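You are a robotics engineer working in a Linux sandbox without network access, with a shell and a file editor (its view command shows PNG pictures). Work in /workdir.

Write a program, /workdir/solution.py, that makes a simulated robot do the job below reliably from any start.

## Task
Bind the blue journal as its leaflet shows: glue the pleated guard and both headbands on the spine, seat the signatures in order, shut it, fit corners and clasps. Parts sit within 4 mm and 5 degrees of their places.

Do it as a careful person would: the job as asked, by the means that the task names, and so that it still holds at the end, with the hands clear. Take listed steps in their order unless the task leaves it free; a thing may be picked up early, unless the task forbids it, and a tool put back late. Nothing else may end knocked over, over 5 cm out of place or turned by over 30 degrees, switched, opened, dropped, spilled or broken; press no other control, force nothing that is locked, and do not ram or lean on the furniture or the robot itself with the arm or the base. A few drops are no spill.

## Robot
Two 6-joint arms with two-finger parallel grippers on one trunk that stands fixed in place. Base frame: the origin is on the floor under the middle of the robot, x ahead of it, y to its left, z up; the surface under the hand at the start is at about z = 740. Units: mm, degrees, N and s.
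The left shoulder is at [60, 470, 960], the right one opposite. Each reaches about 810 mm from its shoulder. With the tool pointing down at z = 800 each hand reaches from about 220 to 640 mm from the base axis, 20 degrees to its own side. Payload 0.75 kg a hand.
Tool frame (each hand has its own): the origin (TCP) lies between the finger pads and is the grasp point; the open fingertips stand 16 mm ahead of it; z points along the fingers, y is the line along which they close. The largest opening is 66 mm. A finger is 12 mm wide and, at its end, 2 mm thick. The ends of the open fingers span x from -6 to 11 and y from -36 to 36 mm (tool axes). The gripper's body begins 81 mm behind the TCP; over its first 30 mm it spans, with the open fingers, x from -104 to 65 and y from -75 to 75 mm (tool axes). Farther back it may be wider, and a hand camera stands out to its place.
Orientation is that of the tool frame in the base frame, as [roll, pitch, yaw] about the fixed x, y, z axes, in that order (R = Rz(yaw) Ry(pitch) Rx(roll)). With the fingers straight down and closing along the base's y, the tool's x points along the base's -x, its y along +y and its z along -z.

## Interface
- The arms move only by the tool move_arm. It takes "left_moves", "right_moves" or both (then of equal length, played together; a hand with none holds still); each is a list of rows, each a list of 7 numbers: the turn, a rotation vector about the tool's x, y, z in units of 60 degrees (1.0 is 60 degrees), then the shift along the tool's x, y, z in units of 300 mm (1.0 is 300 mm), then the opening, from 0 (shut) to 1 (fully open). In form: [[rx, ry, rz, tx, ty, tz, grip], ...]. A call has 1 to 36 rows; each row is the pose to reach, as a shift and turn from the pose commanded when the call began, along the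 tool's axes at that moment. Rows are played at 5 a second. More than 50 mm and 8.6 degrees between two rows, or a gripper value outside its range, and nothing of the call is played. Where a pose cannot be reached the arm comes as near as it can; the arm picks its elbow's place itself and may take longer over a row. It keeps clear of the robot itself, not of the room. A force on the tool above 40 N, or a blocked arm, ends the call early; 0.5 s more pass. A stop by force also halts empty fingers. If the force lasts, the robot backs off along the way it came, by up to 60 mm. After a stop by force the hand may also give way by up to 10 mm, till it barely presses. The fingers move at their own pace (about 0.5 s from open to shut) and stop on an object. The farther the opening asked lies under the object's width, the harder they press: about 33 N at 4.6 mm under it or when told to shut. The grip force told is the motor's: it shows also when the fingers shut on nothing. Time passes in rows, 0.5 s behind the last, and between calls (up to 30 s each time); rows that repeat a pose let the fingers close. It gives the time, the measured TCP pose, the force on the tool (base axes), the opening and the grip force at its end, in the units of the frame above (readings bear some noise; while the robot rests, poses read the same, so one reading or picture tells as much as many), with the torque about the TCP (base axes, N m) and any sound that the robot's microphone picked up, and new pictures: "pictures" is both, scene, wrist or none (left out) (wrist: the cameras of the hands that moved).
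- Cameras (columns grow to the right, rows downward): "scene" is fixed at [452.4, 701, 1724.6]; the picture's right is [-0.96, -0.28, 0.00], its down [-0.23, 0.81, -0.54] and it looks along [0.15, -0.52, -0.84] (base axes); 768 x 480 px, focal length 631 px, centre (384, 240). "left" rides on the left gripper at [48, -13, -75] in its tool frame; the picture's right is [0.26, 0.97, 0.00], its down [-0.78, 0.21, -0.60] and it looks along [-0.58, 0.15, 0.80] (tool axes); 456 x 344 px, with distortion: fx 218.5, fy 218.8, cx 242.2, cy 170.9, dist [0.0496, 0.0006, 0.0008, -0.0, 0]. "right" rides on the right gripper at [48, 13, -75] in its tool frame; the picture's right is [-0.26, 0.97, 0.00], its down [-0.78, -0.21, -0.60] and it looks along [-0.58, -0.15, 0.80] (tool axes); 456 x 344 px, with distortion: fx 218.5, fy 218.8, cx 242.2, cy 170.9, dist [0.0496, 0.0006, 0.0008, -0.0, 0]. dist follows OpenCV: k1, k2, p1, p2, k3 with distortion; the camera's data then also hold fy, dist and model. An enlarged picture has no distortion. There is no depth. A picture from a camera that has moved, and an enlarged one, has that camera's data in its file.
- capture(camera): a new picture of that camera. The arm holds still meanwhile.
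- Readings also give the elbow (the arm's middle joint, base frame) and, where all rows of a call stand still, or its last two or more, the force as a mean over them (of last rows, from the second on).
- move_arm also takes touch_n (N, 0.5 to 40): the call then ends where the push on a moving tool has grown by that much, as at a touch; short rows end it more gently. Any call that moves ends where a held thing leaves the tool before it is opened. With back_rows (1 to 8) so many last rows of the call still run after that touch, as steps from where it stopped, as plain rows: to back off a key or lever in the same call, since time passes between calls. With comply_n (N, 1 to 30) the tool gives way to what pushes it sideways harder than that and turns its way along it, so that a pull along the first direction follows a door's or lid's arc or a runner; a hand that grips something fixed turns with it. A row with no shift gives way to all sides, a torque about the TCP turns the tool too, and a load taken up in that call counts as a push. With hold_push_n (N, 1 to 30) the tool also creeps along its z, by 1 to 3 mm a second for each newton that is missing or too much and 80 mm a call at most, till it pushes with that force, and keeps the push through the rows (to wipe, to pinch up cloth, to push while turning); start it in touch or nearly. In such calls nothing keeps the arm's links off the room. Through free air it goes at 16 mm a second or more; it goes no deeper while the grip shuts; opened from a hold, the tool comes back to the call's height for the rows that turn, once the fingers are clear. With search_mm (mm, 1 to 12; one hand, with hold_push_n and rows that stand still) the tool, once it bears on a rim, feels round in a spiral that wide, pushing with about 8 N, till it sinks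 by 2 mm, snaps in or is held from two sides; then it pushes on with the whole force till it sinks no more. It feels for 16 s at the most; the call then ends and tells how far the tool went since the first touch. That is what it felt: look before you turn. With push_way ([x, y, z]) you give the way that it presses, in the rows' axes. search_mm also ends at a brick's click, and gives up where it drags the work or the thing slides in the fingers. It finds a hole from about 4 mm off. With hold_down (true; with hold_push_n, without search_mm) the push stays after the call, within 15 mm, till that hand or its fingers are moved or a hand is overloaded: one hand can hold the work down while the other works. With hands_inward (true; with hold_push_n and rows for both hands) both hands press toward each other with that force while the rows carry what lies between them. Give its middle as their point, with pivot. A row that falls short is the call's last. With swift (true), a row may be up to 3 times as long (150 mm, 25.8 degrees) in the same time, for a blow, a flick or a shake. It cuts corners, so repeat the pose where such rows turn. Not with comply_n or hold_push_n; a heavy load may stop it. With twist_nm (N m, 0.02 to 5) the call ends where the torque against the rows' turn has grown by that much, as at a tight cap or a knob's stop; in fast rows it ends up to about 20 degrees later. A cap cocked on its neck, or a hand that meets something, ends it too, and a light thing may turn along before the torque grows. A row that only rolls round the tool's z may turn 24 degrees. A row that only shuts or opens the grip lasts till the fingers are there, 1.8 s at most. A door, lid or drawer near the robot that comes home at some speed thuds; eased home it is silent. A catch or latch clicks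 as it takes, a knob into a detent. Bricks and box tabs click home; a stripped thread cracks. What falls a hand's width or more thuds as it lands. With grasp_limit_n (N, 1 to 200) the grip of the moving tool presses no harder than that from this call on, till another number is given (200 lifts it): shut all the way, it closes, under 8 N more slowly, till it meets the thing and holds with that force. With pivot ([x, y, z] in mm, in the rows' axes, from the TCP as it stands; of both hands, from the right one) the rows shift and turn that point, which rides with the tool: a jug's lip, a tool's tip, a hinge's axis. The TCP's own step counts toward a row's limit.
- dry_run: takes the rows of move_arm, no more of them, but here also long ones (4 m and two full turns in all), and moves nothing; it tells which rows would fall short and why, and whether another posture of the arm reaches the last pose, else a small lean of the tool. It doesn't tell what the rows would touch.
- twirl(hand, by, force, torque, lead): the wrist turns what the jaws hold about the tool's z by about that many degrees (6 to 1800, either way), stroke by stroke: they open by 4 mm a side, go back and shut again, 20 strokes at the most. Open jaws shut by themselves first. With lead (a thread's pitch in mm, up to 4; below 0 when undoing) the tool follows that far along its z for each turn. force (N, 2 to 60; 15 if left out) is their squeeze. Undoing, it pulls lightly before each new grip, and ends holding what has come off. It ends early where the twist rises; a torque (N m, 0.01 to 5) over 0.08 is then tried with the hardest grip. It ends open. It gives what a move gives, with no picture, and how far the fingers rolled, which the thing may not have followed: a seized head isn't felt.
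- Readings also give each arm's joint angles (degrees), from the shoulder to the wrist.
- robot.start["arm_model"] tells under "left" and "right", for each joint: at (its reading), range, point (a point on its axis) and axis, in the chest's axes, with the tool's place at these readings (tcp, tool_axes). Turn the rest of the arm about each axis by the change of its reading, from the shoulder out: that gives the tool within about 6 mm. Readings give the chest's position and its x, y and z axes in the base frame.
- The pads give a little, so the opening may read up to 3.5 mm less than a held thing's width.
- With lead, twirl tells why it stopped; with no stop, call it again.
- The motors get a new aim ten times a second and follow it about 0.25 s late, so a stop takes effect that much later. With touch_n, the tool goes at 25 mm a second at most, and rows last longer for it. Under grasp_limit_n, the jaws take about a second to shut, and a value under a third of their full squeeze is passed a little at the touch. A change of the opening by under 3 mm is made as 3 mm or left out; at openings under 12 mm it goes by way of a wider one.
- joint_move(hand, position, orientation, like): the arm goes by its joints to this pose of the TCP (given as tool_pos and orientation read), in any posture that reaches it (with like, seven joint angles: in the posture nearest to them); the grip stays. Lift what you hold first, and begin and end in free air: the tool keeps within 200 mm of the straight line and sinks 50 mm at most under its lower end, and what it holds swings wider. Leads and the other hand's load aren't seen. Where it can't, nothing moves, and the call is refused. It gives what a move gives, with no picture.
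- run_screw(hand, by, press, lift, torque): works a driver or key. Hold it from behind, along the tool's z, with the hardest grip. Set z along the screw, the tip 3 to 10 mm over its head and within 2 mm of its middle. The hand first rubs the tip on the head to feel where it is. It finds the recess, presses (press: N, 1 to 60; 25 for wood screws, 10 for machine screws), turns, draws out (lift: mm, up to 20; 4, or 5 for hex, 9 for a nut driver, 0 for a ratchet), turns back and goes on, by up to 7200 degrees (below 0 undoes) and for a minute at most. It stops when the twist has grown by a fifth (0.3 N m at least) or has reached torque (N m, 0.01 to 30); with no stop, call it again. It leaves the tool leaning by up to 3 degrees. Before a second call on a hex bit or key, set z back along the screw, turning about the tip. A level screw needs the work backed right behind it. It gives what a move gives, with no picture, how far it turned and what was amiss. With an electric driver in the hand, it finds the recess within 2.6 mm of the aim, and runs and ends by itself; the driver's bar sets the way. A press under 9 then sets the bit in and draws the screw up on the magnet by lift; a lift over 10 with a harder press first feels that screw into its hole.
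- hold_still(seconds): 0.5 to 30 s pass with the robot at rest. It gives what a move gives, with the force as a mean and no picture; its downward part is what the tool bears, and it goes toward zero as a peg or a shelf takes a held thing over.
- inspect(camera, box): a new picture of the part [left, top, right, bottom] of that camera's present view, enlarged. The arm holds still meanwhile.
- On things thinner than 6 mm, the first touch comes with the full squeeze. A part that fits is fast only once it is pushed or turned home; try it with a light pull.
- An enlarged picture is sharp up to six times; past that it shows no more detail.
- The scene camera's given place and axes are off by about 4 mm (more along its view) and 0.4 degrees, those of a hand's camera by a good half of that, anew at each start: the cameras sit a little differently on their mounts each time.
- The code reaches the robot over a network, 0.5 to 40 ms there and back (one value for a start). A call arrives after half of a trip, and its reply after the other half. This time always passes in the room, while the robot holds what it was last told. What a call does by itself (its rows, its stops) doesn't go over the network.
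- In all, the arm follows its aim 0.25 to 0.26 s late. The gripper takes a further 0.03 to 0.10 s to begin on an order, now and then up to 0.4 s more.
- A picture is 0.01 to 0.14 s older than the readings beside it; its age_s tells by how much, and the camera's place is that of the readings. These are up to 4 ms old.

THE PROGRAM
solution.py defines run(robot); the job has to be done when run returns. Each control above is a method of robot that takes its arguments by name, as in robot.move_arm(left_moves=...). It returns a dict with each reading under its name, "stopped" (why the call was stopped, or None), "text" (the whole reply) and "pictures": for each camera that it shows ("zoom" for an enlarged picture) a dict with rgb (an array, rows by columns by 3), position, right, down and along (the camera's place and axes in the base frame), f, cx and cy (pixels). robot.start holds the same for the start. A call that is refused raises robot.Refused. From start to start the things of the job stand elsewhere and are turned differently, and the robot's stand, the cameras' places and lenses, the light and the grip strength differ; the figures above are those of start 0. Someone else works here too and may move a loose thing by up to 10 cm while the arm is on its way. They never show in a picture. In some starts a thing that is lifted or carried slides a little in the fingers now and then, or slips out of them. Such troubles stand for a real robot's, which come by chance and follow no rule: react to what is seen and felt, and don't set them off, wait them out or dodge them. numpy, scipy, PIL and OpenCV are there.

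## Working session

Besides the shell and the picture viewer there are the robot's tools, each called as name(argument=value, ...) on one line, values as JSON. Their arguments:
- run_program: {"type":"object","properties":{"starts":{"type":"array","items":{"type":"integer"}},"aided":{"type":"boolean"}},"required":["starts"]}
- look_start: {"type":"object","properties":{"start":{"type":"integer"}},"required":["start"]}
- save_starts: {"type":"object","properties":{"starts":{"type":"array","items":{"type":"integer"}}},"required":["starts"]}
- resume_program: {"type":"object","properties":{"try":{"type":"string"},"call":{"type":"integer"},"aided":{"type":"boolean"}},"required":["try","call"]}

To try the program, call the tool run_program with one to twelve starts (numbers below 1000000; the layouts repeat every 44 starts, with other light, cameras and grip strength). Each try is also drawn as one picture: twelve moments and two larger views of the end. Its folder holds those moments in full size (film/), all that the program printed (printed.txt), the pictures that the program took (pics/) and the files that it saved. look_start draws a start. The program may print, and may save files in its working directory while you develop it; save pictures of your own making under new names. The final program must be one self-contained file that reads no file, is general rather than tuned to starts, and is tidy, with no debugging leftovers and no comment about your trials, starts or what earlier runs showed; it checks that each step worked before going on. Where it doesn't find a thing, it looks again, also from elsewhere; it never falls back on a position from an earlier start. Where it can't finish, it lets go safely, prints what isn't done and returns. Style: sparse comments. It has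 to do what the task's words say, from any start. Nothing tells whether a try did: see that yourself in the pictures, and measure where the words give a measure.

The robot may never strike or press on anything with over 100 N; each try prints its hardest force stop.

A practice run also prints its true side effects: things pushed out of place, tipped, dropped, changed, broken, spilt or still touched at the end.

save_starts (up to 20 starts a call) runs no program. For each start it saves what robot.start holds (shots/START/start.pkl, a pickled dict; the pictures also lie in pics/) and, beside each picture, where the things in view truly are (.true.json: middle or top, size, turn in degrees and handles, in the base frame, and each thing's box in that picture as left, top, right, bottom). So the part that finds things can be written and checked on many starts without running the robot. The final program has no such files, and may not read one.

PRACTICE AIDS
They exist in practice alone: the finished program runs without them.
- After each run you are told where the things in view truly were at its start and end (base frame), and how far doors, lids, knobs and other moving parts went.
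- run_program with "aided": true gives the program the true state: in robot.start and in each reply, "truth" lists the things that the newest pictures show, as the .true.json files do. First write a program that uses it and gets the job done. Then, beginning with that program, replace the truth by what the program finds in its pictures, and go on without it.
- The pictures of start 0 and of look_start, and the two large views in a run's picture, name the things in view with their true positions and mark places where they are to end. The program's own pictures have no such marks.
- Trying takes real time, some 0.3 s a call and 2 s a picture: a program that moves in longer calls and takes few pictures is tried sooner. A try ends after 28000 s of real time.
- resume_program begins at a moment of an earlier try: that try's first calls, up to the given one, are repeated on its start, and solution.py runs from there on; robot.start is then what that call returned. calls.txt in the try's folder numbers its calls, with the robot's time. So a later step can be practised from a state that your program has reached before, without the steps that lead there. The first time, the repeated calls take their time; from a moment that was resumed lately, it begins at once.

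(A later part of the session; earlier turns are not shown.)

```bash
cd /workdir && cat src/e_hand.py src/f_bench.py
```

```text
# ---------------------------------------------------------------- one arm with its camera

HUB = np.array([450.0, 0.0, 800.0])
DRIFT = spread(0.8, 0.2)
SAG = np.array([0, -1.25, -0.45, 0, 0, 0])
FRICTION = np.array([0.18, 0.9, 0.25, 0.08, 0.08, 0.2])
SLACK = np.array([0.03, 0.1, 0.05, 0.05, 0.05, 0.05])
PINCH = np.array([3.85, 0, 11.0])
PLAY = np.array([0.3, 0.3, 0.3, 0.4, 0.4, 0.5])
LOWEST, HIGHEST = np.array([-170, -90, 5, -165, 16, -170]), np.array([170, 68, 170, 165, 122, 170])


class Trouble(Exception):
    pass


def picture_pose(picture):
    axes = np.array([picture['right'], picture['down'], picture['along']]).T
    return pose(picture['position'], Rotation.from_matrix(axes).as_matrix())


def between(A, B, t):
    return nudge(A, t * gap_between(B, A))


class Hand:
    """Keeps the tool's true pose from the motor readings and a running calibration."""

    def __init__(self, robot, name):
        self.robot, self.name, self.side = robot, name, SIDE[name]
        self.tool = Frame()
        self.camera = Frame(parent=self.tool)
        self.fingers = [Body('finger', shape, parent=self.tool) for shape in FINGERS]
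        self.palm = Body('palm', palm_shape(self.side), parent=self.tool)
        self.limbs = [Body('arm', LIMB), Body('arm', LIMB)]
        # Joint offsets, error of the base, and what neither explains.
        self.state = np.zeros(18)
        self.cov = np.zeros((18, 18))
        self.cov[:6, :6] = np.diag(np.square([2.0, 1.0, 1.0, 4.0, 2.0, 3.0]))
        self.cov[6:12, 6:12], self.cov[12:, 12:] = spread(7, 0.5), DRIFT
        self.leads = np.array([SAG - FRICTION, SAG + FRICTION])
        self.way, self.run, self.practised = np.zeros((3, 6), int)
        self.q = self.mate = self.held = self.held_gap = None
        self.grip, self.adrift = 1.0, True
        self.update(robot.start)
        self.camera.local = inv(self.told) @ picture_pose(robot.start['pictures'][name])
        self.goal, self.order = self.q, self.q + SAG
        self.aim = forward(self.side, self.order)[0]

    def read(self, reply):
        self.update(reply)
        self.mate.update(reply)

    def update(self, reply):
        get = lambda key: np.array(reply[f'{self.name}_{key}'], float)
        self.reply, self.gap = reply, float(get('finger_gap'))
        self.told = pose(get('tool_pos'), Rotation.from_euler('xyz', get('orientation'), degrees=True).as_matrix())
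        q = np.delete(get('joint angles'), 2)
        T, J = forward(self.side, q)
        q = q + np.linalg.solve(J.T @ J + np.eye(6), J.T @ gap_between(self.told, T))
        if self.q is not None:
            moved = np.abs(q - self.q).max()
            keep = np.exp(-moved / 25 - 0.03 * (moved > 0.08))
            self.state[12:] *= keep
            self.cov[12:] *= keep
            self.cov[:, 12:] *= keep
            self.cov[12:, 12:] += (1 - keep ** 2) * DRIFT
        self.q = q
        self.tool.T = self.true_pose(q)
        for finger, way in zip(self.fingers, (1, -1)):
            finger.local = pose(way * self.gap / 2 * Y)
        self.limbs[0].T, self.limbs[1].T = limbs(self.side, q)

    def base(self):
        return nudge(pose(HUB), self.state[6:12]) @ pose(-HUB)

    def true_pose(self, q):
        return nudge(self.base() @ forward(self.side, q + self.state[:6])[0], self.state[12:])

    def joints_for(self, T):
        return inverse(self.side, inv(self.base()) @ nudge(T, -self.state[12:])) - self.state[:6]

    def ease(self, T):
        """How far a pose is from the ends of the arm's reach, in mm or degrees; below 0 it can't be reached."""
        q = self.joints_for(T)
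        return min(598 - stretch(self.side, inv(self.base()) @ T), 2 * (q - LOWEST).min(), 2 * (HIGHEST - q).min())

    def leeway(self, T, gap):
        """How far the gripper stays from where the robot would stop it: its trunk, the arm's foot and the upper arm."""
        q = self.joints_for(T)
        p = np.vstack([apply(P, shape.corners) for shape, P in self.solids(forward(self.side, q)[0], gap)])
        foot, upper = p - shoulder(self.side), apply(inv(limbs(self.side, q)[0]), p)
        beyond = np.array([(p[:, 0] - 180, p[:, 2] - 841), (np.hypot(*foot.T[:2]) - 117, foot[:, 2] + 63),
                           (np.hypot(*upper.T[:2]) - 56, upper[:, 2] - UPPER)])
        return np.linalg.norm(beyond.clip(0), axis=1).min()

    def sensitivity(self):
        return np.hstack([forward(self.side, self.q + self.state[:6])[1], carry(self.tool.p - HUB), np.eye(6)])

    def prior(self):
        H = self.sensitivity()
        return self.true_pose(self.q), H @ self.cov @ H.T

    def learn(self, T, cov):
        """Takes over a pose of the tool that was fitted from self.prior()."""
        H, before = self.sensitivity(), self.prior()[1]
        gain = self.cov @ H.T @ np.linalg.inv(before)
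        for _ in range(3):
            self.state += gain @ gap_between(T, self.true_pose(self.q))
        self.cov = self.cov - gain @ (before - cov) @ gain.T
        self.tool.T = self.true_pose(self.q)

    def solids(self, T, gap):
        """The gripper at that pose and opening, for clearance()."""
        return [(shape, T @ pose(way * gap / 2 * Y)) for shape, way in zip(FINGERS, (1, -1))] + [(self.palm.shape, T)]

    def send(self, order):
        """A joint move; it ends more exactly than rows do and makes the commanded pose a known one."""
        aim = forward(self.side, order)[0]
        angles = Rotation.from_matrix(aim[:3, :3]).as_euler('xyz', degrees=True)
        try:
            self.read(self.robot.joint_move(hand=self.name, position=aim[:3, 3].tolist(), orientation=angles.tolist(),
                                            like=np.insert(order, 2, 0).tolist()))
        except self.robot.Refused:
            return play({self: [order]})
        self.order, self.aim, self.adrift = order, aim, False
        return self.check()

    @property
    def dropped(self):
        return self.held is not None and self.gap < self.held_gap - 2

    def check(self, may_touch=False):
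        """Whether the last call ran to its end; raises Trouble where it ended badly."""
        stopped = self.reply['stopped']
        cut = bool(stopped) or 'out of reach' in self.reply['text']
        if cut:
            self.goal, self.order, self.adrift = self.q, self.q + self.lead, True
            self.aim = forward(self.side, self.order)[0]
        if self.dropped:
            raise Trouble(f'the {self.held.name} slipped from the fingers')
        if stopped and not may_touch:
            raise Trouble(f'the {self.name} arm was stopped: {stopped}')
        return not cut

    def orders(self, path):
        """Commands for a path of joint angles; each joint is led by what sag and friction hold back in its direction."""
        last, orders = self.goal, []
        for q in path:
            going = np.abs(q - last) > SLACK
            way = np.where(going, q > last, self.way)
            self.run = np.where(way == self.way, self.run, 0) + np.abs(q - last) * going
            before, self.way, last = self.lead, way, np.where(going, q, last)
            if not orders:
                orders.append(self.goal + 0.15 * before + 0.85 * self.lead)
            orders.append(q + self.lead)
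        self.goal = path[-1]
        return orders

    @property
    def lead(self):
        return self.leads[self.way, np.arange(6)]

    def adapt(self, gain):
        """Corrects the leads by the miss of a move that ended in free air."""
        weight = np.array([1, 1, 1, 2.5, 2.5, 2.5])
        J = forward(self.side, self.q)[1] * weight[:, None] * (self.run > 0.2)
        change = np.linalg.solve(J.T @ J + 2 * np.eye(6), J.T @ (weight * gap_between(self.meant, self.tool.T)))
        change *= gain / max(np.abs(change).max(), 1)
        self.leads += 0.35 * change
        self.leads[self.way, np.arange(6)] += 0.65 * change

    def arc(self, A, B, speed=30):
        """Joint angles from A to B, by the joints."""
        a, b = self.joints_for(A), self.joints_for(B)
        n = int(max(np.linalg.norm(B[:3, 3] - A[:3, 3]) / speed, np.abs(b - a).max() / 6)) + 2
        t = np.linspace(0, 1, n + 1)[1:]
        return list(a + np.outer(0.5 * t + 0.5 * t * t * (3 - 2 * t), b - a))

    def straight(self, A, B, speed):
        """Joint angles from A to B, on a straight line."""
        d = gap_between(B, A)
        n = int(max(np.linalg.norm(d[:3]) / speed, np.linalg.norm(d[3:]) / 5)) + 1
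        return [self.joints_for(between(A, B, (k + 1) / n)) for k in range(n)]

    @property
    def meant(self):
        """Where the last motion was meant to end."""
        return self.true_pose(self.goal)

    def follow(self, path, **options):
        return play({self: self.orders(path)}, **options)

    def line(self, T, speed=12, **options):
        return self.follow(self.straight(self.meant, T, speed), **options)

    def shift(self, d, speed=12, **options):
        return self.line(pose(d) @ self.meant, speed, **options)

    def step(self, T):
        """A short, exact move; joints that turn back take up their friction first."""
        lead = self.lead
        ready, order = self.orders([self.joints_for(T)])
        if np.abs(self.lead - lead)[:3].max() > 0.6:
            self.send(ready)
        return self.send(order)

    def settle(self, T, run=-12 * Z, tolerance=0.6, tries=4):
        """Comes to T along the vector run; where it misses, it goes back and allows for the miss."""
        for _ in range(tries):
            goal = self.joints_for(T)
            way = goal - self.joints_for(pose(-run) @ T)
            start = goal - np.where(way > 0, 1, -1) * np.maximum(np.abs(way), PLAY)
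            self.follow(list(np.linspace(self.goal, start, int(np.abs(start - self.goal).max() / 0.8) + 3)[1:]))
            self.adapt(0.2)
            self.step(T)
            self.adapt(0.9 if np.abs(goal - self.practised).max() > 3 else 0.55)
            self.practised = goal
            miss = gap_between(T, self.tool.T)
            if np.linalg.norm(np.r_[miss[:3] - 0.6 * unit(run) * (miss[:3] @ unit(run)), 0.4 * miss[3:]]) < tolerance:
                break
        return miss

    def relax(self):
        """Takes the command back to where the arm stands, so that it no longer presses."""
        self.goal, self.run = self.q, np.zeros(6)
        return play({self: [self.q + self.leads.mean(0)] * 2})

    def jaws(self, gap, **options):
        self.grip = float(np.clip(gap / 66, 0, 1))
        return play({self: [self.order] * (6 if options else 3)}, **options)

    def find_mount(self):
        """Finds how the camera sits on the hand from the outline of the fingers."""
        prior = self.camera.T, spread(2.5, 0.25)
        views = [self.picture()] + [self.picture(apply(f.T, box(14, 14, (0, 16)))) for f in self.fingers]
        search(views[:1], self.fingers, self.fingers, self.camera, prior[1])
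        return refine(views, self.fingers, self.fingers, {self.camera: prior}).share()

    def picture(self, points=None, margin=8):
        """An enlarged view that holds the points, or the whole view."""
        given = self.robot.start['pictures'][self.name]
        return zoomed(self.robot, self.name, given, self.camera, points, margin)


def play(orders, **options):
    """Sends joint commands {hand: list}, all of one length, as rows; False if the robot ended the call early."""
    hands = list(orders)
    poses, last = [], np.array([h.order for h in hands])
    for step in np.stack(list(orders.values()), 1):
        d = np.array([gap_between(forward(h.side, a)[0], forward(h.side, b)[0]) for h, a, b in zip(hands, step, last)])
        n = int(max(np.linalg.norm(d[:, :3], axis=1).max() / 42, np.linalg.norm(d[:, 3:], axis=1).max() / 7.5,
                    np.abs(step - last).max() / 9)) + 1
        poses += [[forward(h.side, q)[0] for h, q in zip(hands, last + (step - last) * (k + 1) / n)] for k in range(n)]
        last = step
    for part in np.array_split(np.array(poses), (len(poses) + 21) // 22):
        rows = {h.name + '_moves': [[*(rotvec(D[:3, :3]) / 60).tolist(), *(D[:3, 3] / 300).tolist(), h.grip]
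                                    for D in inv(h.aim) @ part[:, k]] for k, h in enumerate(hands)}
        hands[0].read(hands[0].robot.move_arm(**rows, **options))
        for k, h in enumerate(hands):
            h.aim, h.order = part[-1, k], last[k]
        if not all([h.check('touch_n' in options) for h in hands]):
            return False
    return True


def zoomed(robot, name, given, camera, points, margin):
    size = np.array(given['rgb'].shape[1::-1], float)
    middle, half = size / 2, size / 2
    if points is not None:
        v = apply(inv(camera.T), points)
        uv = np.array([given['cx'], given['cy']]) + given['f'] * v[:, :2] / np.maximum(v[:, 2:], 20)
        low, high = np.clip(uv.min(0) - margin, 0, size), np.clip(uv.max(0) + margin, 0, size)
        half = size / 2 * np.clip(((high - low) / size).max(), 1 / 6, 1)
        middle = np.clip((low + high) / 2, half, size - half)
    box_ = [int(round(a)) for a in (*(middle - half), *(middle + half))]
    return View(robot.inspect(camera=name, box=box_)['pictures']['zoom'], camera)


# ---------------------------------------------------------------- the bench: what is where, and how to get there

FLAT = spread((1, 1, 0.02), (0.01, 0.01, 0.7))
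APART = 72


def lean(angle, yaw=0):
    """The tool's axes when its fingers lean away from the robot."""
    return rot(yaw * Z) @ rot(-angle * Y) @ DOWN


def placed(bodies):
    return [(b.shape, b.T) for b in bodies]


def in_sight(eye, target, solids, but):
    """Whether nothing lies between the eye and the target, but within that distance of it."""
    far = np.linalg.norm(target - eye)
    return all(shape.cast(apply(inv(T), eye), ((target - eye) / far @ T[:3, :3])[None])[0][0] > far - but for shape, T in solids)


class Bench:
    def __init__(self, robot):
        self.robot = robot
        self.left, self.right = self.hands = Hand(robot, 'left'), Hand(robot, 'right')
        self.left.mate, self.right.mate = self.right, self.left
        self.scene = Frame(picture_pose(robot.start['pictures']['scene']))
        self.scene_cov = spread(4, 0.4)
        self.table = Body('table', TABLE, pose([500, 0, LEVEL]))
        self.board = Body('binding board', BOARD, pose([500, 90, LEVEL]))
        self.spine = Body('case', SPINE, parent=self.board)
        self.spine.cov = self.spine.play = 0.2 * FLAT
        self.covers = [Body('front board', FRONT, parent=self.spine), Body('back board', BACK, parent=self.spine)]
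        for cover, yaw in zip(self.covers, (0, 180)):
            cover.local = pose(R=rot(yaw * Z)) @ pose(23 * Y)
            cover.cov = cover.play = spread(0.01, (1, 0.01, 0.01))
        self.parts, self.obstacles = [], [Body('trunk', TRUNK)]

    def add(self, name, shape, local, cov, play=0.1 * FLAT):
        part = Body(name, shape, self.board.T @ local, self.board)
        part.cov, part.play = cov, play
        self.parts.append(part)
        return part

    def things(self, but=()):
        """All that stands on the table."""
        return [b for b in [self.table, self.board, self.spine] + self.covers + self.parts
                if b not in but and not any(b.rides(h.tool) for h in self.hands)]

    def arms(self):
        return [b for h in self.hands for b in h.fingers + h.limbs + [h.palm, h.held] if b]

    def everything(self):
        return self.things() + self.arms()

    # -- seeing

    def scene_view(self, points=None):
        return zoomed(self.robot, 'scene', self.robot.start['pictures']['scene'], self.scene, points, 4)

    def find(self, thing, marks, radius, yaws):
        """Finds the binding board or the case in the scene camera's view, by those marks on it."""
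        view, before = self.scene_view(), (thing.T, self.scene.T)
        thing.T = scan(view, marks, self.things(), thing, radius, 7, yaws)[0][1]
        search([view], marks, self.everything(), thing, 4 * FLAT)
        ends = [box(140, (0, y), 10) for y in (390, -390)] if thing is self.board else [box(90, 140, (0, 110))]
        views = [view] + [self.scene_view(apply(thing.T, end)) for end in ends]
        priors = {thing: (thing.T, 16 * FLAT), self.scene: (self.scene.T, self.scene_cov)}
        fit = refine(views, marks, self.everything(), priors)
        self.note('find', None, what=thing.name, share=fit.share(), p=thing.p, yaw=heading(thing.T))
        if fit.share() < 0.5:
            thing.T, self.scene.T = before
            return False
        self.scene_cov = spread(0.5, 0.03)
        return True

    def find_board(self, radius, yaws, but=()):
        marks = [b for b in self.marks() if b not in but]
        if not (self.find(self.board, marks, radius, yaws) or self.find(self.board, marks, 300, range(-32, 33, 4))):
            raise Trouble('the binding board is not to be found')
        self.doubt_hands()

    def doubt_hands(self):
        """The hands are calibrated by the binding board, so they take over what is unsure about its place."""
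        for hand in self.hands:
            hand.cov[6:12, 6:12] += spread((1.5, 1.5, 0), (0, 0, 0.2))

    def marks(self):
        """The things whose places are known well enough to find a camera by them."""
        return [b for b in self.things([self.table]) if b.cov is None or np.trace(b.cov[:3, :3]) < 3]

    def locate(self, hand):
        """Finds the hand from its whole view, and gives that."""
        view, world, marks = hand.picture(), self.everything(), self.marks()
        T, cov = hand.prior()
        best = 0, T
        for k in range(3):
            hand.tool.T = T
            if k or np.trace(cov[:3, :3]) > 9:
                search([view], marks, world, hand.tool, cov * (1 + k), tries=3000)
                search([view], marks, world, hand.tool, spread(2, 0.7))
            fit = refine([view], marks, world, {hand.tool: (T, cov)})
            if fit.share() > best[0]:
                best = fit.share(), hand.tool.T
            if fit.share() > 0.62:
                break
        hand.tool.T = best[1] if best[0] > 0.45 else T
        self.note('locate', view, hand, share=best[0], n=fit.length()[1], d=gap_between(best[1], T))
        if best[0] <= 0.45 and fit.length()[1] > 500:
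            raise Trouble('the binding board is not where it was')
        return view

    def look(self, hands, things=(), spots=None):
        """Fits the hands and the things to new pictures of the spots (lists of points; else the things themselves)."""
        views, priors = [], {}
        for hand in hands:
            priors[hand.tool] = hand.prior()
            views += [self.locate(hand)] + [hand.picture(p) for p in spots or [b.corners for b in things]]
        world = self.everything()
        seen = self.marks() + [b for b in things if b not in self.marks()]
        priors.update({thing: (thing.T, turned(thing.cov + thing.play, thing.parent.R)) for thing in things})
        was = {frame: frame.local for frame in priors}

        def fitted(priors):
            for frame in priors:
                frame.local = was[frame]
            for thing in things:
                if np.trace(priors[thing][1]) > 12:
                    search(views, [b for b in world if b.rides(thing)], world, thing, priors[thing][1], 2500)
            return refine(views, seen, world, priors, widths=(5, 3, 1.8)), {frame: frame.local for frame in priors}, priors

        fit, poses, priors = fitted(priors)
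        for thing in things:
            if fit.share(thing) < 0.62:
                stray = 200 * thing.play if thing.stray is None else thing.stray
                strayed = fitted({**priors, thing: (priors[thing][0], priors[thing][1] + turned(stray, thing.parent.R))})
                if strayed[0].share(thing) > fit.share(thing) + 0.12:
                    self.note('STRAYED', None, what=thing.name, was=fit.share(thing), now=strayed[0].share(thing))
                    fit, poses, priors = strayed
        for frame, local in poses.items():
            frame.local = local
        for hand in hands:
            hand.learn(hand.tool.T, fit.cov[hand.tool])
        for thing in things:
            thing.cov = turned(fit.cov[thing], thing.parent.R.T)
        for v in views:
            self.note('look', v, fit=fit, things=things, priors=priors, was=was, last=v is views[-1])
        return fit

    def note(self, *a, **k):
        pass

    # -- moving

    def room(self, hand, T, gap=None, but=(), most=25.0):
        """How far the gripper at T, and what it holds, is from the things on the table and from the robot."""
        gap = hand.gap if gap is None else gap
        mine, most = hand.solids(T, gap), min(most, 3 * hand.leeway(T, gap))
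        if hand.held and hand.held not in but:
            mine.append((hand.held.shape, T @ hand.held.local))
        return clearance(mine, placed(self.things(but) + self.obstacles), most)

    def apart(self, hand, T):
        """How far the gripper at T is from the other one."""
        return clearance(hand.solids(T, hand.gap), placed(hand.mate.fingers + [hand.mate.palm]), APART)

    def bottom(self, hand, T):
        solids = hand.solids(T, 66) + ([(hand.held.shape, T @ hand.held.local)] if hand.held else [])
        return min(apply(P, shape.corners)[:, 2].min() for shape, P in solids)

    def top(self):
        return max(b.corners[:, 2].max() for b in self.things())

    def raised(self, hand, T, height):
        """T lifted till nothing of the hand is under that height; it leans and draws in as far as the reach asks for."""
        inward = unit((shoulder(hand.side) - T[:3, 3]) * [1, 1, 0])
        axis = T[:3, 1] * np.sign(np.cross(T[:3, 2], T[:3, 1]) @ inward)
        for k in range(30):
            P = nudge(T, np.r_[10 * max(k - 6, 0) * inward, 6 * min(k, 6) * axis])
            P = above(P, max(height - self.bottom(hand, P), 0))
            if hand.ease(P) > 4:
                return P
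        return T

    def free(self, hand, start, path, need):
        dense = [hand.true_pose(q) for a, b in zip([hand.joints_for(start)] + path, path) for q in ((a + b) / 2, b)]
        least = min(self.apart(hand, start), APART) - 6
        return all(self.room(hand, T, most=need + 1) > need and self.apart(hand, T) > least for T in dense)

    def route(self, hand, start, T):
        """Joint angles from start to T through free air: directly where there is room, else over the top."""
        first, last = (min(0.7 * self.room(hand, P) - 1, 16) for P in (start, T))
        path = hand.arc(start, T)
        if self.free(hand, start, path, max(min(first, last), min(np.linalg.norm(T[:3, 3] - start[:3, 3]) / 6 - 15, 12))):
            return path
        for height in self.top() + np.array([-75, -45, -10, 25, 85]):
            A, B = self.raised(hand, start, height), self.raised(hand, T, height)
            up, over, down = hand.straight(start, A, 22), hand.arc(A, B), hand.straight(B, T, 18)
            if self.free(hand, A, over, 16) and self.free(hand, start, up, first) and self.free(hand, B, down, last):
                return up + over + over[-1:] + down
        return None

    def get_to(self, hand, T, may_ask=True):
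        """Moves to T, if there is a free way; the other hand makes way where it has to."""
        if hand.adrift:
            hand.step(hand.tool.T)
        path = self.route(hand, hand.meant, T) if self.apart(hand, T) >= APART else None
        if path is None:
            return may_ask and self.get_to(hand.mate, self.parking(hand.mate, [0]), False) and self.get_to(hand, T, False)
        if not hand.follow(path + path[-1:]):
            raise Trouble(f'the {hand.name} arm fell short on its way')
        hand.adapt(0.35)
        return True

    def travel(self, hand, T):
        if not self.get_to(hand, T):
            raise Trouble(f'the {hand.name} arm has no free way')

    def parking(self, hand, turns=(-30, -55, 0, 25)):
        """A pose over the hand's own side of the table that is, as far as can be, out of the scene camera's way."""
        spots = apply(self.board.T, list(product((-180, -20, 140), range(-400, 401, 100), [0])))
        options = []
        for turn in turns:
            R = rot(turn * hand.side * Z)
            T = pose(shoulder(hand.side) + R @ [270, 0, 60], R @ lean(0))
            arm = hand.solids(T, 66) + [(LIMB, P) for P in limbs(hand.side, inverse(hand.side, T))]
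            options.append((sum(not in_sight(self.scene.p, p, arm, 0) for p in spots), T))
        return min(options, key=lambda option: option[0])[1]

    def park(self):
        for hand in sorted(self.hands, key=lambda hand: -hand.tool.p[2]):
            self.travel(hand, self.parking(hand))

    def viewpoint(self, hand, target, distance, dip, yaw, busy=(), around=((0, 0, 0),)):
        """A pose from which the hand's camera sees the target from about that distance and direction, clear of the busy solids."""
        camera, options = hand.camera.local, []
        for more, up, side, steeper, turn in product(range(0, 250, 25), (0.4, 0.25, 0.55), (0, -0.4, 0.4),
                                                     (0, -10, 10, 20, -20, 35), (0, -15, 15, -35, 35)):
            cost = more / 50 + abs(up - 0.4) * 3 + abs(side) + abs(steeper) / 12 + abs(turn) / 18
            options.append((cost, distance + more, (side, -up, 1), dip + steeper, yaw + turn))
        for _, far, spot, down, way in sorted(options):
            sight = camera[:3, :3] @ unit(np.array(spot))
            level = DOWN @ sight
            R = lean(np.degrees(np.arctan2(-level[2], level[0])) - down)
            R = rot((way - np.degrees(np.arctan2((R @ sight)[1], (R @ sight)[0]))) * Z) @ R
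            T = pose(target - R @ (camera[:3, 3] + sight * far), R)
            if (hand.ease(T) > 8 and all(in_sight(apply(T, camera[:3, 3]), target + d, placed(self.things()), 15) for d in around)
                    and self.room(hand, T) > 20 and clearance(hand.solids(T, hand.gap), busy, APART + 6) > APART + 5):
                return T
        return None
```

```bash
cd /workdir && cat src/g_find.py src/c_models.py; cat dbg.py; cat build.sh
```

```text
# ---------------------------------------------------------------- finding the loose parts

UPRIGHT, ON_SIDE = np.eye(3), rot(90 * Y)
LOOSE = {GUARD: ('pleated guard', 1), BAND: ('headband', 2), CLASP: ('clasp', 2)}
FACES = {GUARD: [(UPRIGHT, 180)], BAND: [(UPRIGHT, 180), (ON_SIDE, 360)], CLASP: [(UPRIGHT, 180), (ON_SIDE, 360)]}
TILTS = np.array([rot((a, b, 0)) for a, b in product(range(-32, 33), repeat=2)
                  if 0 < np.hypot(a, b) <= 32 and (a * b == 0 or a % 8 == b % 8 == 0)])
# Pleats and stripes repeat by this much, so a fit may be off by one of them.
REPEAT = {GUARD: PITCH, BAND: 4.4}
# Where the right hand looks for loose parts: the spot on the binding board, distance, dip and direction.
OUTLOOKS = [((10, -280), 380, 65, 0), ((-130, -260), 340, 78, 0), ((-130, -20), 340, 70, 30), ((140, -280), 280, 60, 45),
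            ((-90, -370), 260, 88, 0), ((60, -380), 260, 60, -35), ((190, -130), 300, 60, 30), ((0, -60), 330, 60, 45),
            ((-110, -330), 260, 60, 60), ((-110, 150), 380, 55, 60)]
DETAIL = []
SURE = 0.63
BARE = ('wood', 'mat', 'block', 'cream', 'lining')


def on_deck(p, margin=0):
    return (np.abs(p[..., 0] + 20) < 142 - margin) & (np.abs(p[..., 1]) < 390 - margin)


def tipping(T):
    """The turn by which a lying part is off the level."""
    up = T[:3, np.abs(T[2, :3]).argmax()]
    return unit(np.cross(Z, up * np.sign(up[2]))) * np.degrees(np.arccos(min(abs(up[2]), 1)))


def lying(part, mm, degrees):
    """How unsure the pose of a lying part is: it slides and turns on what bears it, and rocks if it is tipped over an edge."""
    tilt = tipping(part.T)
    tipped = np.linalg.norm(tilt) > 2
    rock = np.r_[0, 0, 0, unit(tilt) * degrees / 40] * tipped
    cov = turned(spread((mm, mm, mm / (4 if tipped else 40)), (0.03, 0.03, degrees)), rot(tilt)) + np.outer(rock, rock)
    reach = carry(part.p - part.middle)
    return reach @ cov @ reach.T


class Chart:
    """A view laid out on a level grid over the binding board, to tell parts by their colours."""

    def __init__(self, view, world, board, middle, reach, step, wood=None):
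        x, y = np.meshgrid(*(np.arange(m - r, m + r, step) for m, r in zip(middle, reach)))
        self.view, self.step, self.points = view, step, np.dstack([x, y, np.full_like(x, DECK + 8)])
        p = apply(board.T, self.points)
        self.uv, depth = view.project(p)
        seen, stuff = view.inside(self.uv, 1) & (depth > 20) & (np.linalg.norm(p - view.camera.p, axis=-1) < 520), np.full(x.shape, -1)
        stuff[seen] = view.cast(world, self.uv[seen])[2]
        self.bare, self.mat = (cv2.erode(np.uint8(np.isin(stuff, [STUFF.index(name) for name in names])), np.ones((3, 3), np.uint8))
                               for names in (BARE, ['mat']))
        colour, deck = np.log(view.sample(self.uv) + 14), stuff == STUFF.index('wood')
        self.wood = np.median(colour[deck], 0) if wood is None and deck.any() else wood
        red, green, blue = (colour - (np.log(COLOUR['wood']) if self.wood is None else self.wood)).transpose(2, 0, 1)
        pink = red + blue - 2 * green
        glare = deck & (colour[..., :2].min(-1) > np.log(256))
        self.cues = {BAND: pink > 0.24, CLASP: (pink < -0.19) & (red - green > -0.22) | glare,
                     GUARD: (blue - red > 0.08) & (red - green > -0.17) & (red < -0.35)}
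        self.pale = (pink > 0.14) & (red > -0.8) | (blue - red > 0.15) & (red > -0.3) & (self.mat > 0)

    def hints(self, shape):
        """Spots that have the colours of that kind of part while nothing known stands there."""
        least, usual = {BAND: (4, 35), CLASP: (20, 130), GUARD: (120, 650)}[shape]
        _, _, stats, middles = cv2.connectedComponentsWithStats(self.bare * (self.pale if shape is BAND else self.cues[shape]))
        blobs = [(abs(np.log(area / usual)), k) for k, area in enumerate(stats[:, 4]) if k and least <= area < 4 * usual]
        return [self.points[0, 0] + self.step * np.r_[middles[k], 0] for _, k in sorted(blobs)[:5]]

    def single_out(self, shape):
        """Keeps to the patch of the part's colour that is largest and nearest the middle."""
        mask = cv2.morphologyEx(self.cues[shape] * self.bare, cv2.MORPH_CLOSE, np.ones((5, 5), np.uint8))
        n, labels, stats, middles = cv2.connectedComponentsWithStats(mask)
        off = np.linalg.norm(middles / len(mask) - 0.5, axis=1)
        self.patch = labels == (1 + np.argmax(stats[1:, 4] * np.exp(-(off[1:] / 0.2) ** 2)) if n > 1 else -1)
        self.patch &= self.bare > 0
        return self

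    def covered(self, part):
        """The cells that the coloured bits of the part would cover."""
        stuff = self.view.cast([part], self.uv.reshape(-1, 2))[2].reshape(self.bare.shape)
        return (stuff >= 0) & (stuff != STUFF.index('cloth')) & (self.bare > 0)

    def overlap(self, part):
        covered = self.covered(part)
        return (2 * (covered & self.patch).sum() + 10) / (covered.sum() + self.patch.sum() + 20)

    def offset(self, part):
        """The shift (board frame) that would bring the part onto the patch."""
        covered = self.covered(part)
        return self.points[self.patch].mean(0) - self.points[covered].mean(0) if covered.any() and self.patch.any() else np.zeros(3)


class Finder(Bench):
    def ground(self, p):
        """The height of what lies under points (board frame)."""
        case = apply(inv(self.board.T), np.vstack([c.corners for c in self.covers]))
        on_case = ((p[..., :2] > case.min(0)[:2]) & (p[..., :2] < case.max(0)[:2])).all(-1)
        return np.where(on_case, 0, np.where(on_deck(p), DECK, MAT))

    def rests(self, shape, spot, R):
        """The ways for a part to lie with its middle about over the spot: flat, or tipped over an edge (board frame)."""
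        under = (shape.probes - shape.middle) @ R.T
        under = under[under[:, 2] < under[:, 2].min() + 3]
        sides = ConvexHull(under[:, :2]).equations
        under = under[(under[:, :2] @ sides[:, :2].T + sides[:, 2]).max(1) > -1.2]
        under = under[np.argsort(under[:, 2])]
        under, spot, ways = under[np.unique(under[:, :2] // 1.5, axis=0, return_index=True)[1]], spot * [1, 1, 0], {}
        shifts = np.vstack([np.zeros(3), box(2.5, 2.5, 0)[::2]])
        for shift, ground in zip(shifts, self.ground(under + spot + shifts[:, None])):
            high, low = ground.max(), ground.min()
            borne = under[ground == high, :2]
            flat = (borne.min(0) < 0).all() and (borne.max(0) > 0).all()
            if (flat, high) not in ways:
                tilt, height = UPRIGHT, high - ((shape.corners - shape.middle) @ R[2]).min()
                if not flat:
                    p = under @ TILTS.transpose(0, 2, 1) + spot + shift
                    foot, prop = (low - p[..., 2]).max(1), np.where(self.ground(p) == high, high - p[..., 2], -99).max(1)
                    k = np.argmin(np.maximum(foot, prop) + 2 * np.abs(foot - prop))
                    tilt, height = TILTS[k], max(foot[k], prop[k])
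                ways[flat, high] = pose(spot + height * Z - tilt @ R @ shape.middle, tilt @ R)
        return ways

    def resting(self, shape, spot, R):
        return next(iter(self.rests(shape, spot, R).values()))

    def guesses(self, chart, part, spot):
        """Level poses of the part near the spot that would cover the chart's patch."""
        shape = part.shape
        for face, turn in FACES[shape]:
            found = []
            for R in (rot(yaw * Z) @ face for yaw in range(0, turn, 5 if shape is GUARD else 10)):
                part.local = pose([*spot[:2], DECK + 8] - R @ shape.middle, R)
                for _ in range(2):
                    part.local = pose(chart.offset(part)) @ part.local
                found.append((chart.overlap(part), part.local))
            yield from (local for _, local in sorted(found, key=lambda option: -option[0])[:3])

    def lays(self, shape, view, local):
        """The ways for a part to rest so that the view shows it about as at that pose."""
        eye, R, ways = apply(inv(self.board.T), view.camera.p), rot(-tipping(local)) @ local[:3, :3], {}
        ray = apply(local, shape.middle) - eye
        for height in np.ptp(shape.corners @ R[2]) / 2 + np.r_[MAT:DECK + 1, 0]:
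            for way, rest in self.rests(shape, eye + ray * (height - eye[2]) / ray[2], R).items():
                miss = abs(apply(rest, shape.middle)[2] - height)
                if miss < ways.get(way, (1.2,))[0]:
                    ways[way] = miss, rest
        return [rest for _, rest in ways.values()]

    def near_edge(self, part):
        return np.ptp(self.ground(apply(part.local, part.shape.probes) + box(3, 3, 0)[:, None])) > 0

    def identify(self, charts, part, spot):
        """Lays the part where it fits the charts best near the spot; gives how well that is."""
        world, views = self.things(), [chart.view for chart in charts]
        earlier = {view.camera: (view.camera.T, spread(1.5, 0.01)) for view in views[:-1]}

        def tried(local, doubt):
            part.local = local
            search(views, [part], world, part, lying(part, doubt, min(2 + 2 * doubt, 6)), 700)
            fit = refine(views, [part], world, {part: (self.board.T @ local, lying(part, 2 + doubt, 6)), **earlier})
            whole = sum(e.weight.sum() * e.spacing for e in outline(views, [part], [], margin=-1e4))
            score = fit.share() * min(fit.length()[1] / (0.6 * whole + 1), 1)
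            DETAIL.append((score, [chart.overlap(part) for chart in charts]))
            score = score ** 0.75 * np.mean([chart.overlap(part) for chart in charts]) ** 0.25
            for camera, (T, _) in earlier.items():
                camera.T = T
            return score, part.local, fit.cov[part] + 0.2 / len(views) ** 2 * lying(part, 2, 6)

        shape, rank = part.shape, lambda options: sorted(options, key=lambda option: -option[0])
        found = rank(tried(rest, doubt) for chart in charts for local in self.guesses(chart, part, spot)
                     for rest in self.lays(shape, chart.view, local) for doubt in (0.4, 1 + shape.radius / 20))
        shifts = {way * REPEAT.get(shape, 0) for way in (0, 1, -1)}
        found = rank(tried(rest, 0.5) for score, local, _ in found[:3] if score > 0.3 for shift in shifts
                     for rest in self.lays(shape, views[-1], local @ pose(shift * Y)))
        if not found:
            return 0
        score, part.local, cov = found[0]
        part.cov, part.play = (turned(c, self.board.R.T) for c in (cov, lying(part, 0.3, 0.3)))
        return score

    def of(self, shape):
        return [part for part in self.parts if part.shape is shape]

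    def missing(self, shapes=LOOSE):
        return [shape for shape in shapes if len(self.of(shape)) < LOOSE[shape][1]]

    def settled(self, part):
        """Whether the part lies flat on the binding board, so that it rides along."""
        p = apply(inv(self.board.T), part.corners)
        return p[:, 2].min() > DECK - 1.5 and on_deck(p, -20).all() and on_deck(p.mean(0), 4)

    def doubt(self, part):
        """A loose part will be sought anew; another one will be looked for round where it was."""
        if part.shape in LOOSE and part.parent is self.board:
            self.parts.remove(part)
        else:
            part.cov = part.cov + 100 * part.play

    def look(self, hands, things=(), spots=None):
        """Also notices loose parts that are no longer where they lay."""
        fit = super().look(hands, things, spots)
        for part in self.things(things):
            if part.shape in LOOSE and part.parent is self.board and fit.length(part)[1] > 90 and fit.share(part) < 0.3 * fit.share():
                self.note('GONE', None, part=part, share=fit.share(part), n=fit.length(part)[1])
                self.doubt(part)
        return fit

    def close_up(self, hand, shape, spot, wood):
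        reach = shape.radius + 14
        view = hand.picture(apply(self.board.T, spot + box(reach, reach, 8)))
        view.camera, view.blinds = Frame(view.camera.T), [Body(b.name, b.shape, b.T) for b in self.arms()]
        level = spot + (spot - apply(inv(self.board.T), view.camera.p)) * (spot[2] - DECK - 8) / (view.camera.p[2] - LEVEL - spot[2])
        return Chart(view, self.everything(), self.board, level, (reach, reach), reach / 36, wood).single_out(shape)

    def spot_parts(self, hand):
        """Adds the missing parts that the hand sees; a doubtful one gets a second look from the side."""
        whole, leads = Chart(self.look([hand]).views[0], self.everything(), self.board, (30, -15), (260, 455), 3), []
        for shape in self.missing():
            sure = len(self.of(shape))
            for spot in whole.hints(shape):
                if sure < LOOSE[shape][1]:
                    part, chart = Body(LOOSE[shape][0], shape, parent=self.board), self.close_up(hand, shape, spot, whole.wood)
                    score = self.identify([chart], part, spot)
                    self.note('lead', chart.view, hand, part=part, score=score, spot=spot)
                    leads.append((score, part, chart))
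                    sure += score > SURE
        for score, part, chart in sorted(leads, key=lambda lead: -lead[0]):
            spot = apply(part.local, part.shape.middle)
            known = any((np.abs(apply(inv(other.T), part.middle) - other.shape.middle) < other.shape.high - other.shape.middle + 2).all()
                        for other in self.parts)
            if known or score < 0.4 or not self.missing([part.shape]):
                continue
            least = SURE
            if score < least or self.near_edge(part):
                around = np.vstack([np.zeros(3), 12 * np.array([X, -X, Y, -Y])])
                seen_from = np.degrees(np.arctan2(*(part.middle - chart.view.camera.p)[1::-1]))
                sides = sorted((70, -45, 15), key=lambda yaw: -min(abs(yaw - seen_from), 70))
                poses = (self.viewpoint(hand, part.middle + 6 * Z, 200 + part.shape.radius, 52, yaw, around=around) for yaw in sides)
                if any(T is not None and self.get_to(hand, T) for T in poses):
                    self.look([hand])
                    second = self.close_up(hand, part.shape, spot, whole.wood)
                    score, least = self.identify([chart, second], part, spot), 0.47
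                    self.note('second', second.view, hand, part=part, score=score, spot=spot)
            if score > least:
                self.parts.append(part)

    def survey(self, shapes=LOOSE):
        """Looks from one place after the other till all parts of these kinds are known."""
        hand = self.right
        for spot, distance, dip, yaw in OUTLOOKS:
            T = self.viewpoint(hand, apply(self.board.T, [*spot, DECK + 10]), distance, dip, yaw) if self.missing(shapes) else None
            if T is not None and self.get_to(hand, T):
                if not hand.held and hand.grip < 1:
                    hand.jaws(66)
                self.spot_parts(hand)

    def need(self, shapes):
        self.survey(shapes)
        if self.missing(shapes):
            raise Trouble(f'a {LOOSE[self.missing(shapes)[0]][0]} is not to be found')

    def read_rack(self, signatures):
        """Sorts the signatures into the rack's slots by the colours of their tabs."""
        hand = self.left
        T = self.viewpoint(hand, apply(self.board.T, [-10, RACK[2] - 30, 75]), 260, 62, -15)
        if T is None:
            raise Trouble('the rack cannot be seen')
        self.travel(hand, T)
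        self.look([hand])
        view = hand.picture(np.vstack([s.corners[s.corners[:, 2] > LEVEL + 50] for s in signatures]))
        patch = np.array(list(product((-5, 0, 5), range(-8, 9, 2), (96, 100, 104)))) + [-10, 0, DECK]
        cost = np.zeros((len(ORDER), len(RACK)))
        for (i, colour), (j, y) in product(enumerate(ORDER), enumerate(RACK)):
            seen = tone(view.sample(view.project(apply(self.board.T, patch + [TAB[colour], y, 0]))[0][None])[0])
            cost[i, j] = np.percentile(np.linalg.norm((seen - tone(COLOUR[colour]))[:, 1:], axis=1), 15)
        for signature, j in zip(signatures, linear_sum_assignment(cost)[1]):
            signature.local = pose([-10, RACK[j], DECK])
        self.note('rack', view, hand, slots=linear_sum_assignment(cost)[1], cost=cost.min(1), next=np.sort(cost, 1)[:, 1])


# ---------------------------------------------------------------- the parts (mm)

def box(x, y, z):
    return np.array([(a, b, c) for a in span(x) for b in span(y) for c in span(z)], float)


def span(a):
    return (-a, a) if np.isscalar(a) else a


def prism(profile, axis, ends):
    return np.array([np.insert(np.array(p, float), axis, e) for p in profile for e in span(ends)])


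def drum(radii, heights, centre=(0, 0)):
    turn = np.arange(20) * np.pi / 10
    return np.array([(centre[0] + r * np.cos(a), centre[1] + r * np.sin(a), z)
                     for r, z in zip(np.broadcast_to(radii, len(heights)), heights) for a in turn])


def cover_shape(label):
    """The hinge is the x axis; the open cover lies along +y with its inner face at z = 0."""
    solids = [(box(85, (0, 112), (-4, 0)), 'navy'), (box(80.3, (3, 107.5), (0, 0.1)), 'cream')]
    solids += [(box((x - 11, x + 11), (90.5, 112.3), (-4.3, 0.3)), 'brown') for x in (-32, 32)]
    if label:
        solids.append((box(33.2, (25.1, 75), (0.1, 0.2)), 'green', 0.5))
    return Shape(solids, 1)


def signature_shape(colour):
    tab = TAB[colour]
    return Shape([(prism([(-1, 0), (1, 0), (1.85, 3), (1.85, 90), (-1.85, 90), (-1.85, 3)], 0, 73), 'paper'),
                  (box((tab - 10, tab + 10), 2.4, (81, 105)), colour, 2)])


def palm_shape(side):
    """The gripper's body, its two cameras and the wrist."""
    sizes = [((-26, 24), 75, (-105, -81)), ((-36, 24), 30, (-160, -100)), ((-104, -30), 26, (-140, -88)),
             ((24, 65), (-1 * side, -25 * side), (-100, -72)), ((40, 76), (-1 * side, -25 * side), (-141, -100)),
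             (26, 30, (-230, -150))]
    return Shape([(box(*size), 'black', 0) for size in sizes])


# The binding board's origin is the top of the spine where the case lies in the middle of its block.
LEVEL, DECK, MAT = 774.0, -26.0, -34.0
RACK, STANDS, HOLDER = (198, 236, 274, 312, 350), (-285, -345), (65, -335)
ORDER = ('red', 'yellow', 'green', 'blue', 'purple')
TAB = {colour: 24 * (k - 2) for k, colour in enumerate(ORDER)}
PITCH = 7.2

TABLE = Shape([(box((-208, 600), 900, (MAT - 30, MAT)), 'mat', 0)])
BOARD = Shape([(box((-162, 122), 390, (-32, DECK)), 'wood', 0.5), (box(95, 100, (DECK, -4)), 'block', 0.5),
               (drum(24, (DECK, 20), HOLDER), 'cork', 0.5)]
              + [(box((-60, 40), (y + 3 * w, y + 9 * w), (DECK, -4.5)), 'cork', 0.3) for y in RACK for w in (1, -1)]
              + [(box((-140, -50), (y - 2, y + 2), (DECK, 14)), 'steel') for y in STANDS], 1)
SPINE = Shape([(box(85, 23, (-4, 0)), 'navy'), (box(83.4, 21.1, (0, 0.1)), 'lining')], 1)
FRONT, BACK = cover_shape(True), cover_shape(False)
SIGNATURES = {colour: signature_shape(colour) for colour in ORDER}
GUARD = Shape([(box(75.5, 18.7, (0, 2)), 'grey')] + [(box((73.7 * w, 75.5 * w), 18.7, (0, 15)), 'grey', 3) for w in (1, -1)]
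              + [(prism([(y - 0.7, 0), (y + 0.7, 0), (y + 0.7, 15.2), (y, 19.2), (y - 0.7, 15.2)], 0, 75.5), 'grey')
                 for y in PITCH * (np.arange(6) - 2.5)])
BAND = Shape([(box(4, 17.9, (0.85, 11.35)), 'cloth'), (box(3.2, 17.2, (0, 1)), 'cloth', 0),
              (prism([(x * w, z) for w in (1, -1) for x, z in ((4, 11.35), (4, 12), (3.24, 14.35), (1.24, 15.8))], 1, 18), 'stripe')]
             + [(box(3.99, (17.7 * w, 17.89 * w), (0.86, 11.3)), 'cloth', 1.5) for w in (1, -1)])
CLASP = Shape([(box(7.9, 28.9, (0, 1.4)), 'brass'), (drum((4.5, 4.5, 2.7), (1.4, 2.4, 4.4)), 'brass', 0)]
              + [(prism(np.array(leg) * [w, 1], 0, 7.9), 'brass') for w in (1, -1)
                 for leg in ([(28.9, 0), (27.5, 0), (27.5, -14.9), (28.9, -14.9)],
                             [(28.9, -14.9), (27.5, -14.9), (29.1, -19.3), (29.9, -19.3)])])
CORNER = Shape([(box((-24, 1.6), 3.42, (0, 1.2)), 'brass'), (box((0, 1.6), 3.42, (-24, 0)), 'brass')]
               + [(np.array([(x, w * (y - t), z) for t in (0, 1) for x, y, z in
                             ((0, 3.42, 0), (-24, 3.42, 0), (-22, 3.6, -4), (-2, 4.5, -24), (-0.5, 4.5, -24))]), 'brass')
                  for w in (1, -1)])
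BOTTLE = Shape([(drum((10, 17, 17), (31, 37, 105)), 'white'), (drum(9.5, (17, 31)), 'green'), (drum((1.3, 3.7), (0, 17)), 'green')])

TRUNK = Shape([(box((-200, 150), 600, (600, 835)), 'black', 0)], 50)
LIMB = Shape([(box(48, 48, (-40, 335)), 'black', 0)])
BLADE = np.array([(8.7, -0.1, 16), (-1, -0.1, 16), (8.7, 2.15, 16), (-1, 2.15, 16), (18, 4.5, -30), (18, 22.3, -30),
                  (-26.6, 7.05, -55), (-26.6, 22, -55)])
HEEL = np.array([(x, y, z) for x, z in ((16, -30), (27.5, -46), (27.5, -53), (20, -59), (20, -81), (-24, -81), (-24, -52))
                 for y in (1.6 - z / 10, 26)])
FINGERS = [Shape([(BLADE * [1, way, 1], 'black'), (HEEL * [1, way, 1], 'black', 0)]) for way in (1, -1)]


import pickle, time, io, traceback, os
np.set_printoptions(precision=2,suppress=True,linewidth=190)
LOG=[];TAG=[''];_f=open('log.txt','w');_print=print
def print(*a):
    _print(*a,file=_f,flush=True)
    if str(a[0]).startswith(('Not done','The journal')): _print(*a)
def jpg(rgb,q=93): return cv2.imencode('.jpg',rgb,[1,q])[1]
def overlay(v,edges):
    im=cv2.resize(v.rgb,None,fx=1.5,fy=1.5,interpolation=cv2.INTER_CUBIC) if v.size[0]<600 else v.rgb.copy();S=im.shape[1]/v.size[0]
    for e in edges:
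        if e.view is v:
            for (a,b),w in zip(v.project(e.points())[0],e.match(1.0)[1]): cv2.circle(im,(int(((a+.5)*S-.5)*16),int(((b+.5)*S-.5)*16)),16,(0,255,0) if w>.5 else (255,0,255),-1,cv2.LINE_AA,4)
    return im
def keep(name,v,b,edges=None,**k):
    LOG.append(dict(name=f'{len(LOG)}:{TAG[0]}:{name}',pic=dict(jpg=jpg(v.rgb),f=v.f,cx=v.centre[0]+.5,cy=v.centre[1]+.5),cam=v.camera.T.copy(),shown=jpg(overlay(v,edges),80) if edges else None,world=[(x.name,x.T.copy()) for x in b.everything()],**k))
def dump(): pickle.dump(LOG,open('log.pkl','wb'))
def f6(d): return '['+' '.join(f'{a:.1f}' for a in d)+']'
def fmt(x): return x if isinstance(x,str) else f6(x) if np.ndim(x) else f'{x:.2f}'
def brief(b,p):
    T=inv(b.board.T)@p.T
    return f"{p.name} {f6(apply(T,p.shape.middle))} y{np.degrees(np.arctan2(T[1,1],T[0,1]))%180:.0f} T{np.degrees(np.arccos(min(T[2,2],1))):.0f}"
def _note(self,kind,v,hand=None,**k):
    if kind=='locate':
        if k['share']<.62 or np.abs(k['d'][:3]).max()>5: print('  loc',len(LOG),hand.name,round(k['share'],2),int(k['n']),f6(k['d']))
        if k['share']<=.5: keep('lost',v,self)
    elif kind=='look':
        keep(kind,v,self,k['fit'].edges)
        if k['last']: print(f'  look{len(LOG)-1}',round(k['fit'].share(),2),*[f"| {f.name} {k['fit'].share(f):.2f} {f6(gap_between(f.local,k['was'][f]))}" if isinstance(f,Body) else '| tool '+f6(gap_between(f.T,T)) for f,(T,c) in k['priors'].items()])
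    elif kind in('lead','second'):
        es=outline([v],[k['part']],self.things());[e.measure(4) for e in es];keep(kind,v,self,es,spot=k['spot']);print(' ',kind,len(LOG)-1,f"{k['score']:.2f}",f6(k['spot'][:2]),brief(self,k['part']))
    else:
        p=k.pop('part',None)
        if p:
            k['what']=p.name.split()[-1]
            near=[t for t in LATEST if p.name.split()[-1] in t['name'] and np.linalg.norm(t['centre']-p.middle)<25]
            if near:
                t=min(near,key=lambda t:np.linalg.norm(t['centre']-p.middle));k['est']=f"{f6(p.middle)}{f6(rotvec(p.R@rot(-heading(p.T)*Z))[:2])}";k['true']=f"{f6(t['centre'])}y{t['yaw']:.0f}T{t['tilt']}"
        print(' ',kind,*[f'{a}={fmt(x)}' for a,x in k.items()],*(['true',[TRUE[n]['now'] for n in sorted(TRUE)[::-1]]] if TRUE and int(TAG[0])>11 and kind in('cover','square','fitted') else []))
        if v is not None: keep(kind,v,self)
Bench.note=_note
def alltruth(robot):
    out=[]
    for c in('scene','left','right'):
        for t in robot.capture(camera=c).get('truth',[]):
            if not any(t['name']==u['name'] and np.abs(np.subtract(t['centre'],u['centre'])).max()<2 for u in out): out.append(t)
    return out
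TRUE={};LATEST=[];DRAG=[0];_drag=Job.drag
def _dragging(b,g):
    DRAG[0]=1
    try: _drag(b,g)
    finally: DRAG[0]=0;TRUE.clear()
Job.drag=_dragging
class Proxy:
    def __init__(s,robot,n=0): s.r=robot;s.n=n;s.start=robot.start;s.Refused=robot.Refused
    def __getattr__(s,k):
        f=getattr(s.r,k)
        def g(**a):
            try: out=f(**a)
            except s.Refused as e: print('  >> REFUSED',k,str(e)[:200]);raise
            s.n+=1
            if out.get('truth'): LATEST[:]=out['truth']
            for t in out.get('truth',[]):
                if 'pivot' in t:
                    o=TRUE.get(t['name']);TRUE[t['name']]=t
                    if o and t['name']=='case front board' and np.abs(np.subtract(o['pivot'],t['pivot'])).max()>4 and not DRAG[0]: print('  >> CASE MOVED',s.n,k,o['pivot'],t['pivot'])
            extra=[x for x in out['text'].split('\n') if x and not x.startswith(('left','right','chest','clock','picture','zoom','stops so far'))] if k in('move_arm','joint_move','hold_still') else []
            if extra or out.get('stopped'): print('  >>',s.n,k,out.get('stopped') or '',' / '.join(extra)[:200])
            return out
        return g
def _shapes():
    d={k:v for k,v in globals().items() if isinstance(v,Shape)};d.update({'s'+k:v for k,v in SIGNATURES.items()});d.update(f0=FINGERS[0],f1=FINGERS[1]);return d
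def save(b,name,**extra):
    names={id(v):k for k,v in _shapes().items()};names[id(b.robot)]='robot';f=io.BytesIO()
    class P(pickle.Pickler):
        def persistent_id(s,o):
            if isinstance(o,type) and o.__name__ in globals() and globals()[o.__name__] is o and o.__module__==Frame.__module__: return 'class:'+o.__name__
            return names.get(id(o))
    st={k:v for k,v in b.robot.start.items() if k!='truth'};st['pictures']={c:{**p,'rgb':np.zeros(p['rgb'].shape[:2]+(0,))} for c,p in st['pictures'].items()}
    for h in b.hands: h.reply={k:v for k,v in h.reply.items() if k not in('pictures','truth')}
    P(f).dump((b.__dict__,st,b.robot.n,extra));open(f'ck_{name}.pkl','wb').write(f.getvalue())
def load(robot,path):
    p=Proxy(robot);d=_shapes();d['robot']=p
    class U(pickle.Unpickler):
        def persistent_load(s,k): return globals()[k[6:]] if k.startswith('class:') else d[k]
    b=object.__new__(Job);b.__dict__,p.start,p.n,extra=U(open('/workdir/runs/'+path,'rb')).load();b.left.read(robot.start) if 'left_tool_pos' in robot.start else 0;return b
_steps=Job.steps;FIRST=[0];LAST=[99]
def _logged(b):
    def wrap(k,name,step):
        def go():
            TAG[0]=str(k);save(b,f'{k}_{b.robot.n}');print(f"== {k} {name} call {b.robot.n} clock {b.left.reply['clock']:.0f} cpu {time.process_time():.0f}")
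            try: step()
            except Trouble as e: print('  at',' < '.join(f'{x.name}:{x.lineno}' for x in traceback.extract_tb(e.__traceback__)[:0:-1][:6]));keep('trouble',b.scene_view(),b);raise
            if k==1: print('  parts',*[brief(b,p)+';' for p in b.parts if p.shape in LOOSE])
        return go
    return [(n,wrap(k,n,s)) for k,(n,s) in enumerate(_steps(b))][FIRST[0]:LAST[0]+1]
Job.steps=_logged
def verdict(b):
    """true end state relative to the case"""
    T=alltruth(b.robot);pickle.dump(T,open('truth.pkl','wb'))
    for t in T: print('  T',t['name'],t['centre'],t.get('yaw'),t.get('tilt'),t.get('now',''))
def finish(b):
    try:
        b.work();print(f"== end clock {b.left.reply['clock']:.0f} cpu {time.process_time():.0f}")
        keep('end',b.scene_view(apply(b.spine.T,box(90,40,(0,120)))),b)
        if AIDED[0]: verdict(b)
    except Exception: print(traceback.format_exc());raise
    finally: dump()
AIDED=[0]
def run(robot):
    AIDED[0]='truth' in robot.start
    finish(Job(Proxy(robot)))
#!/bin/bash
cd /workdir; cat src/[a-y]_*.py "$@" > solution.py; python3 -m py_compile solution.py
```

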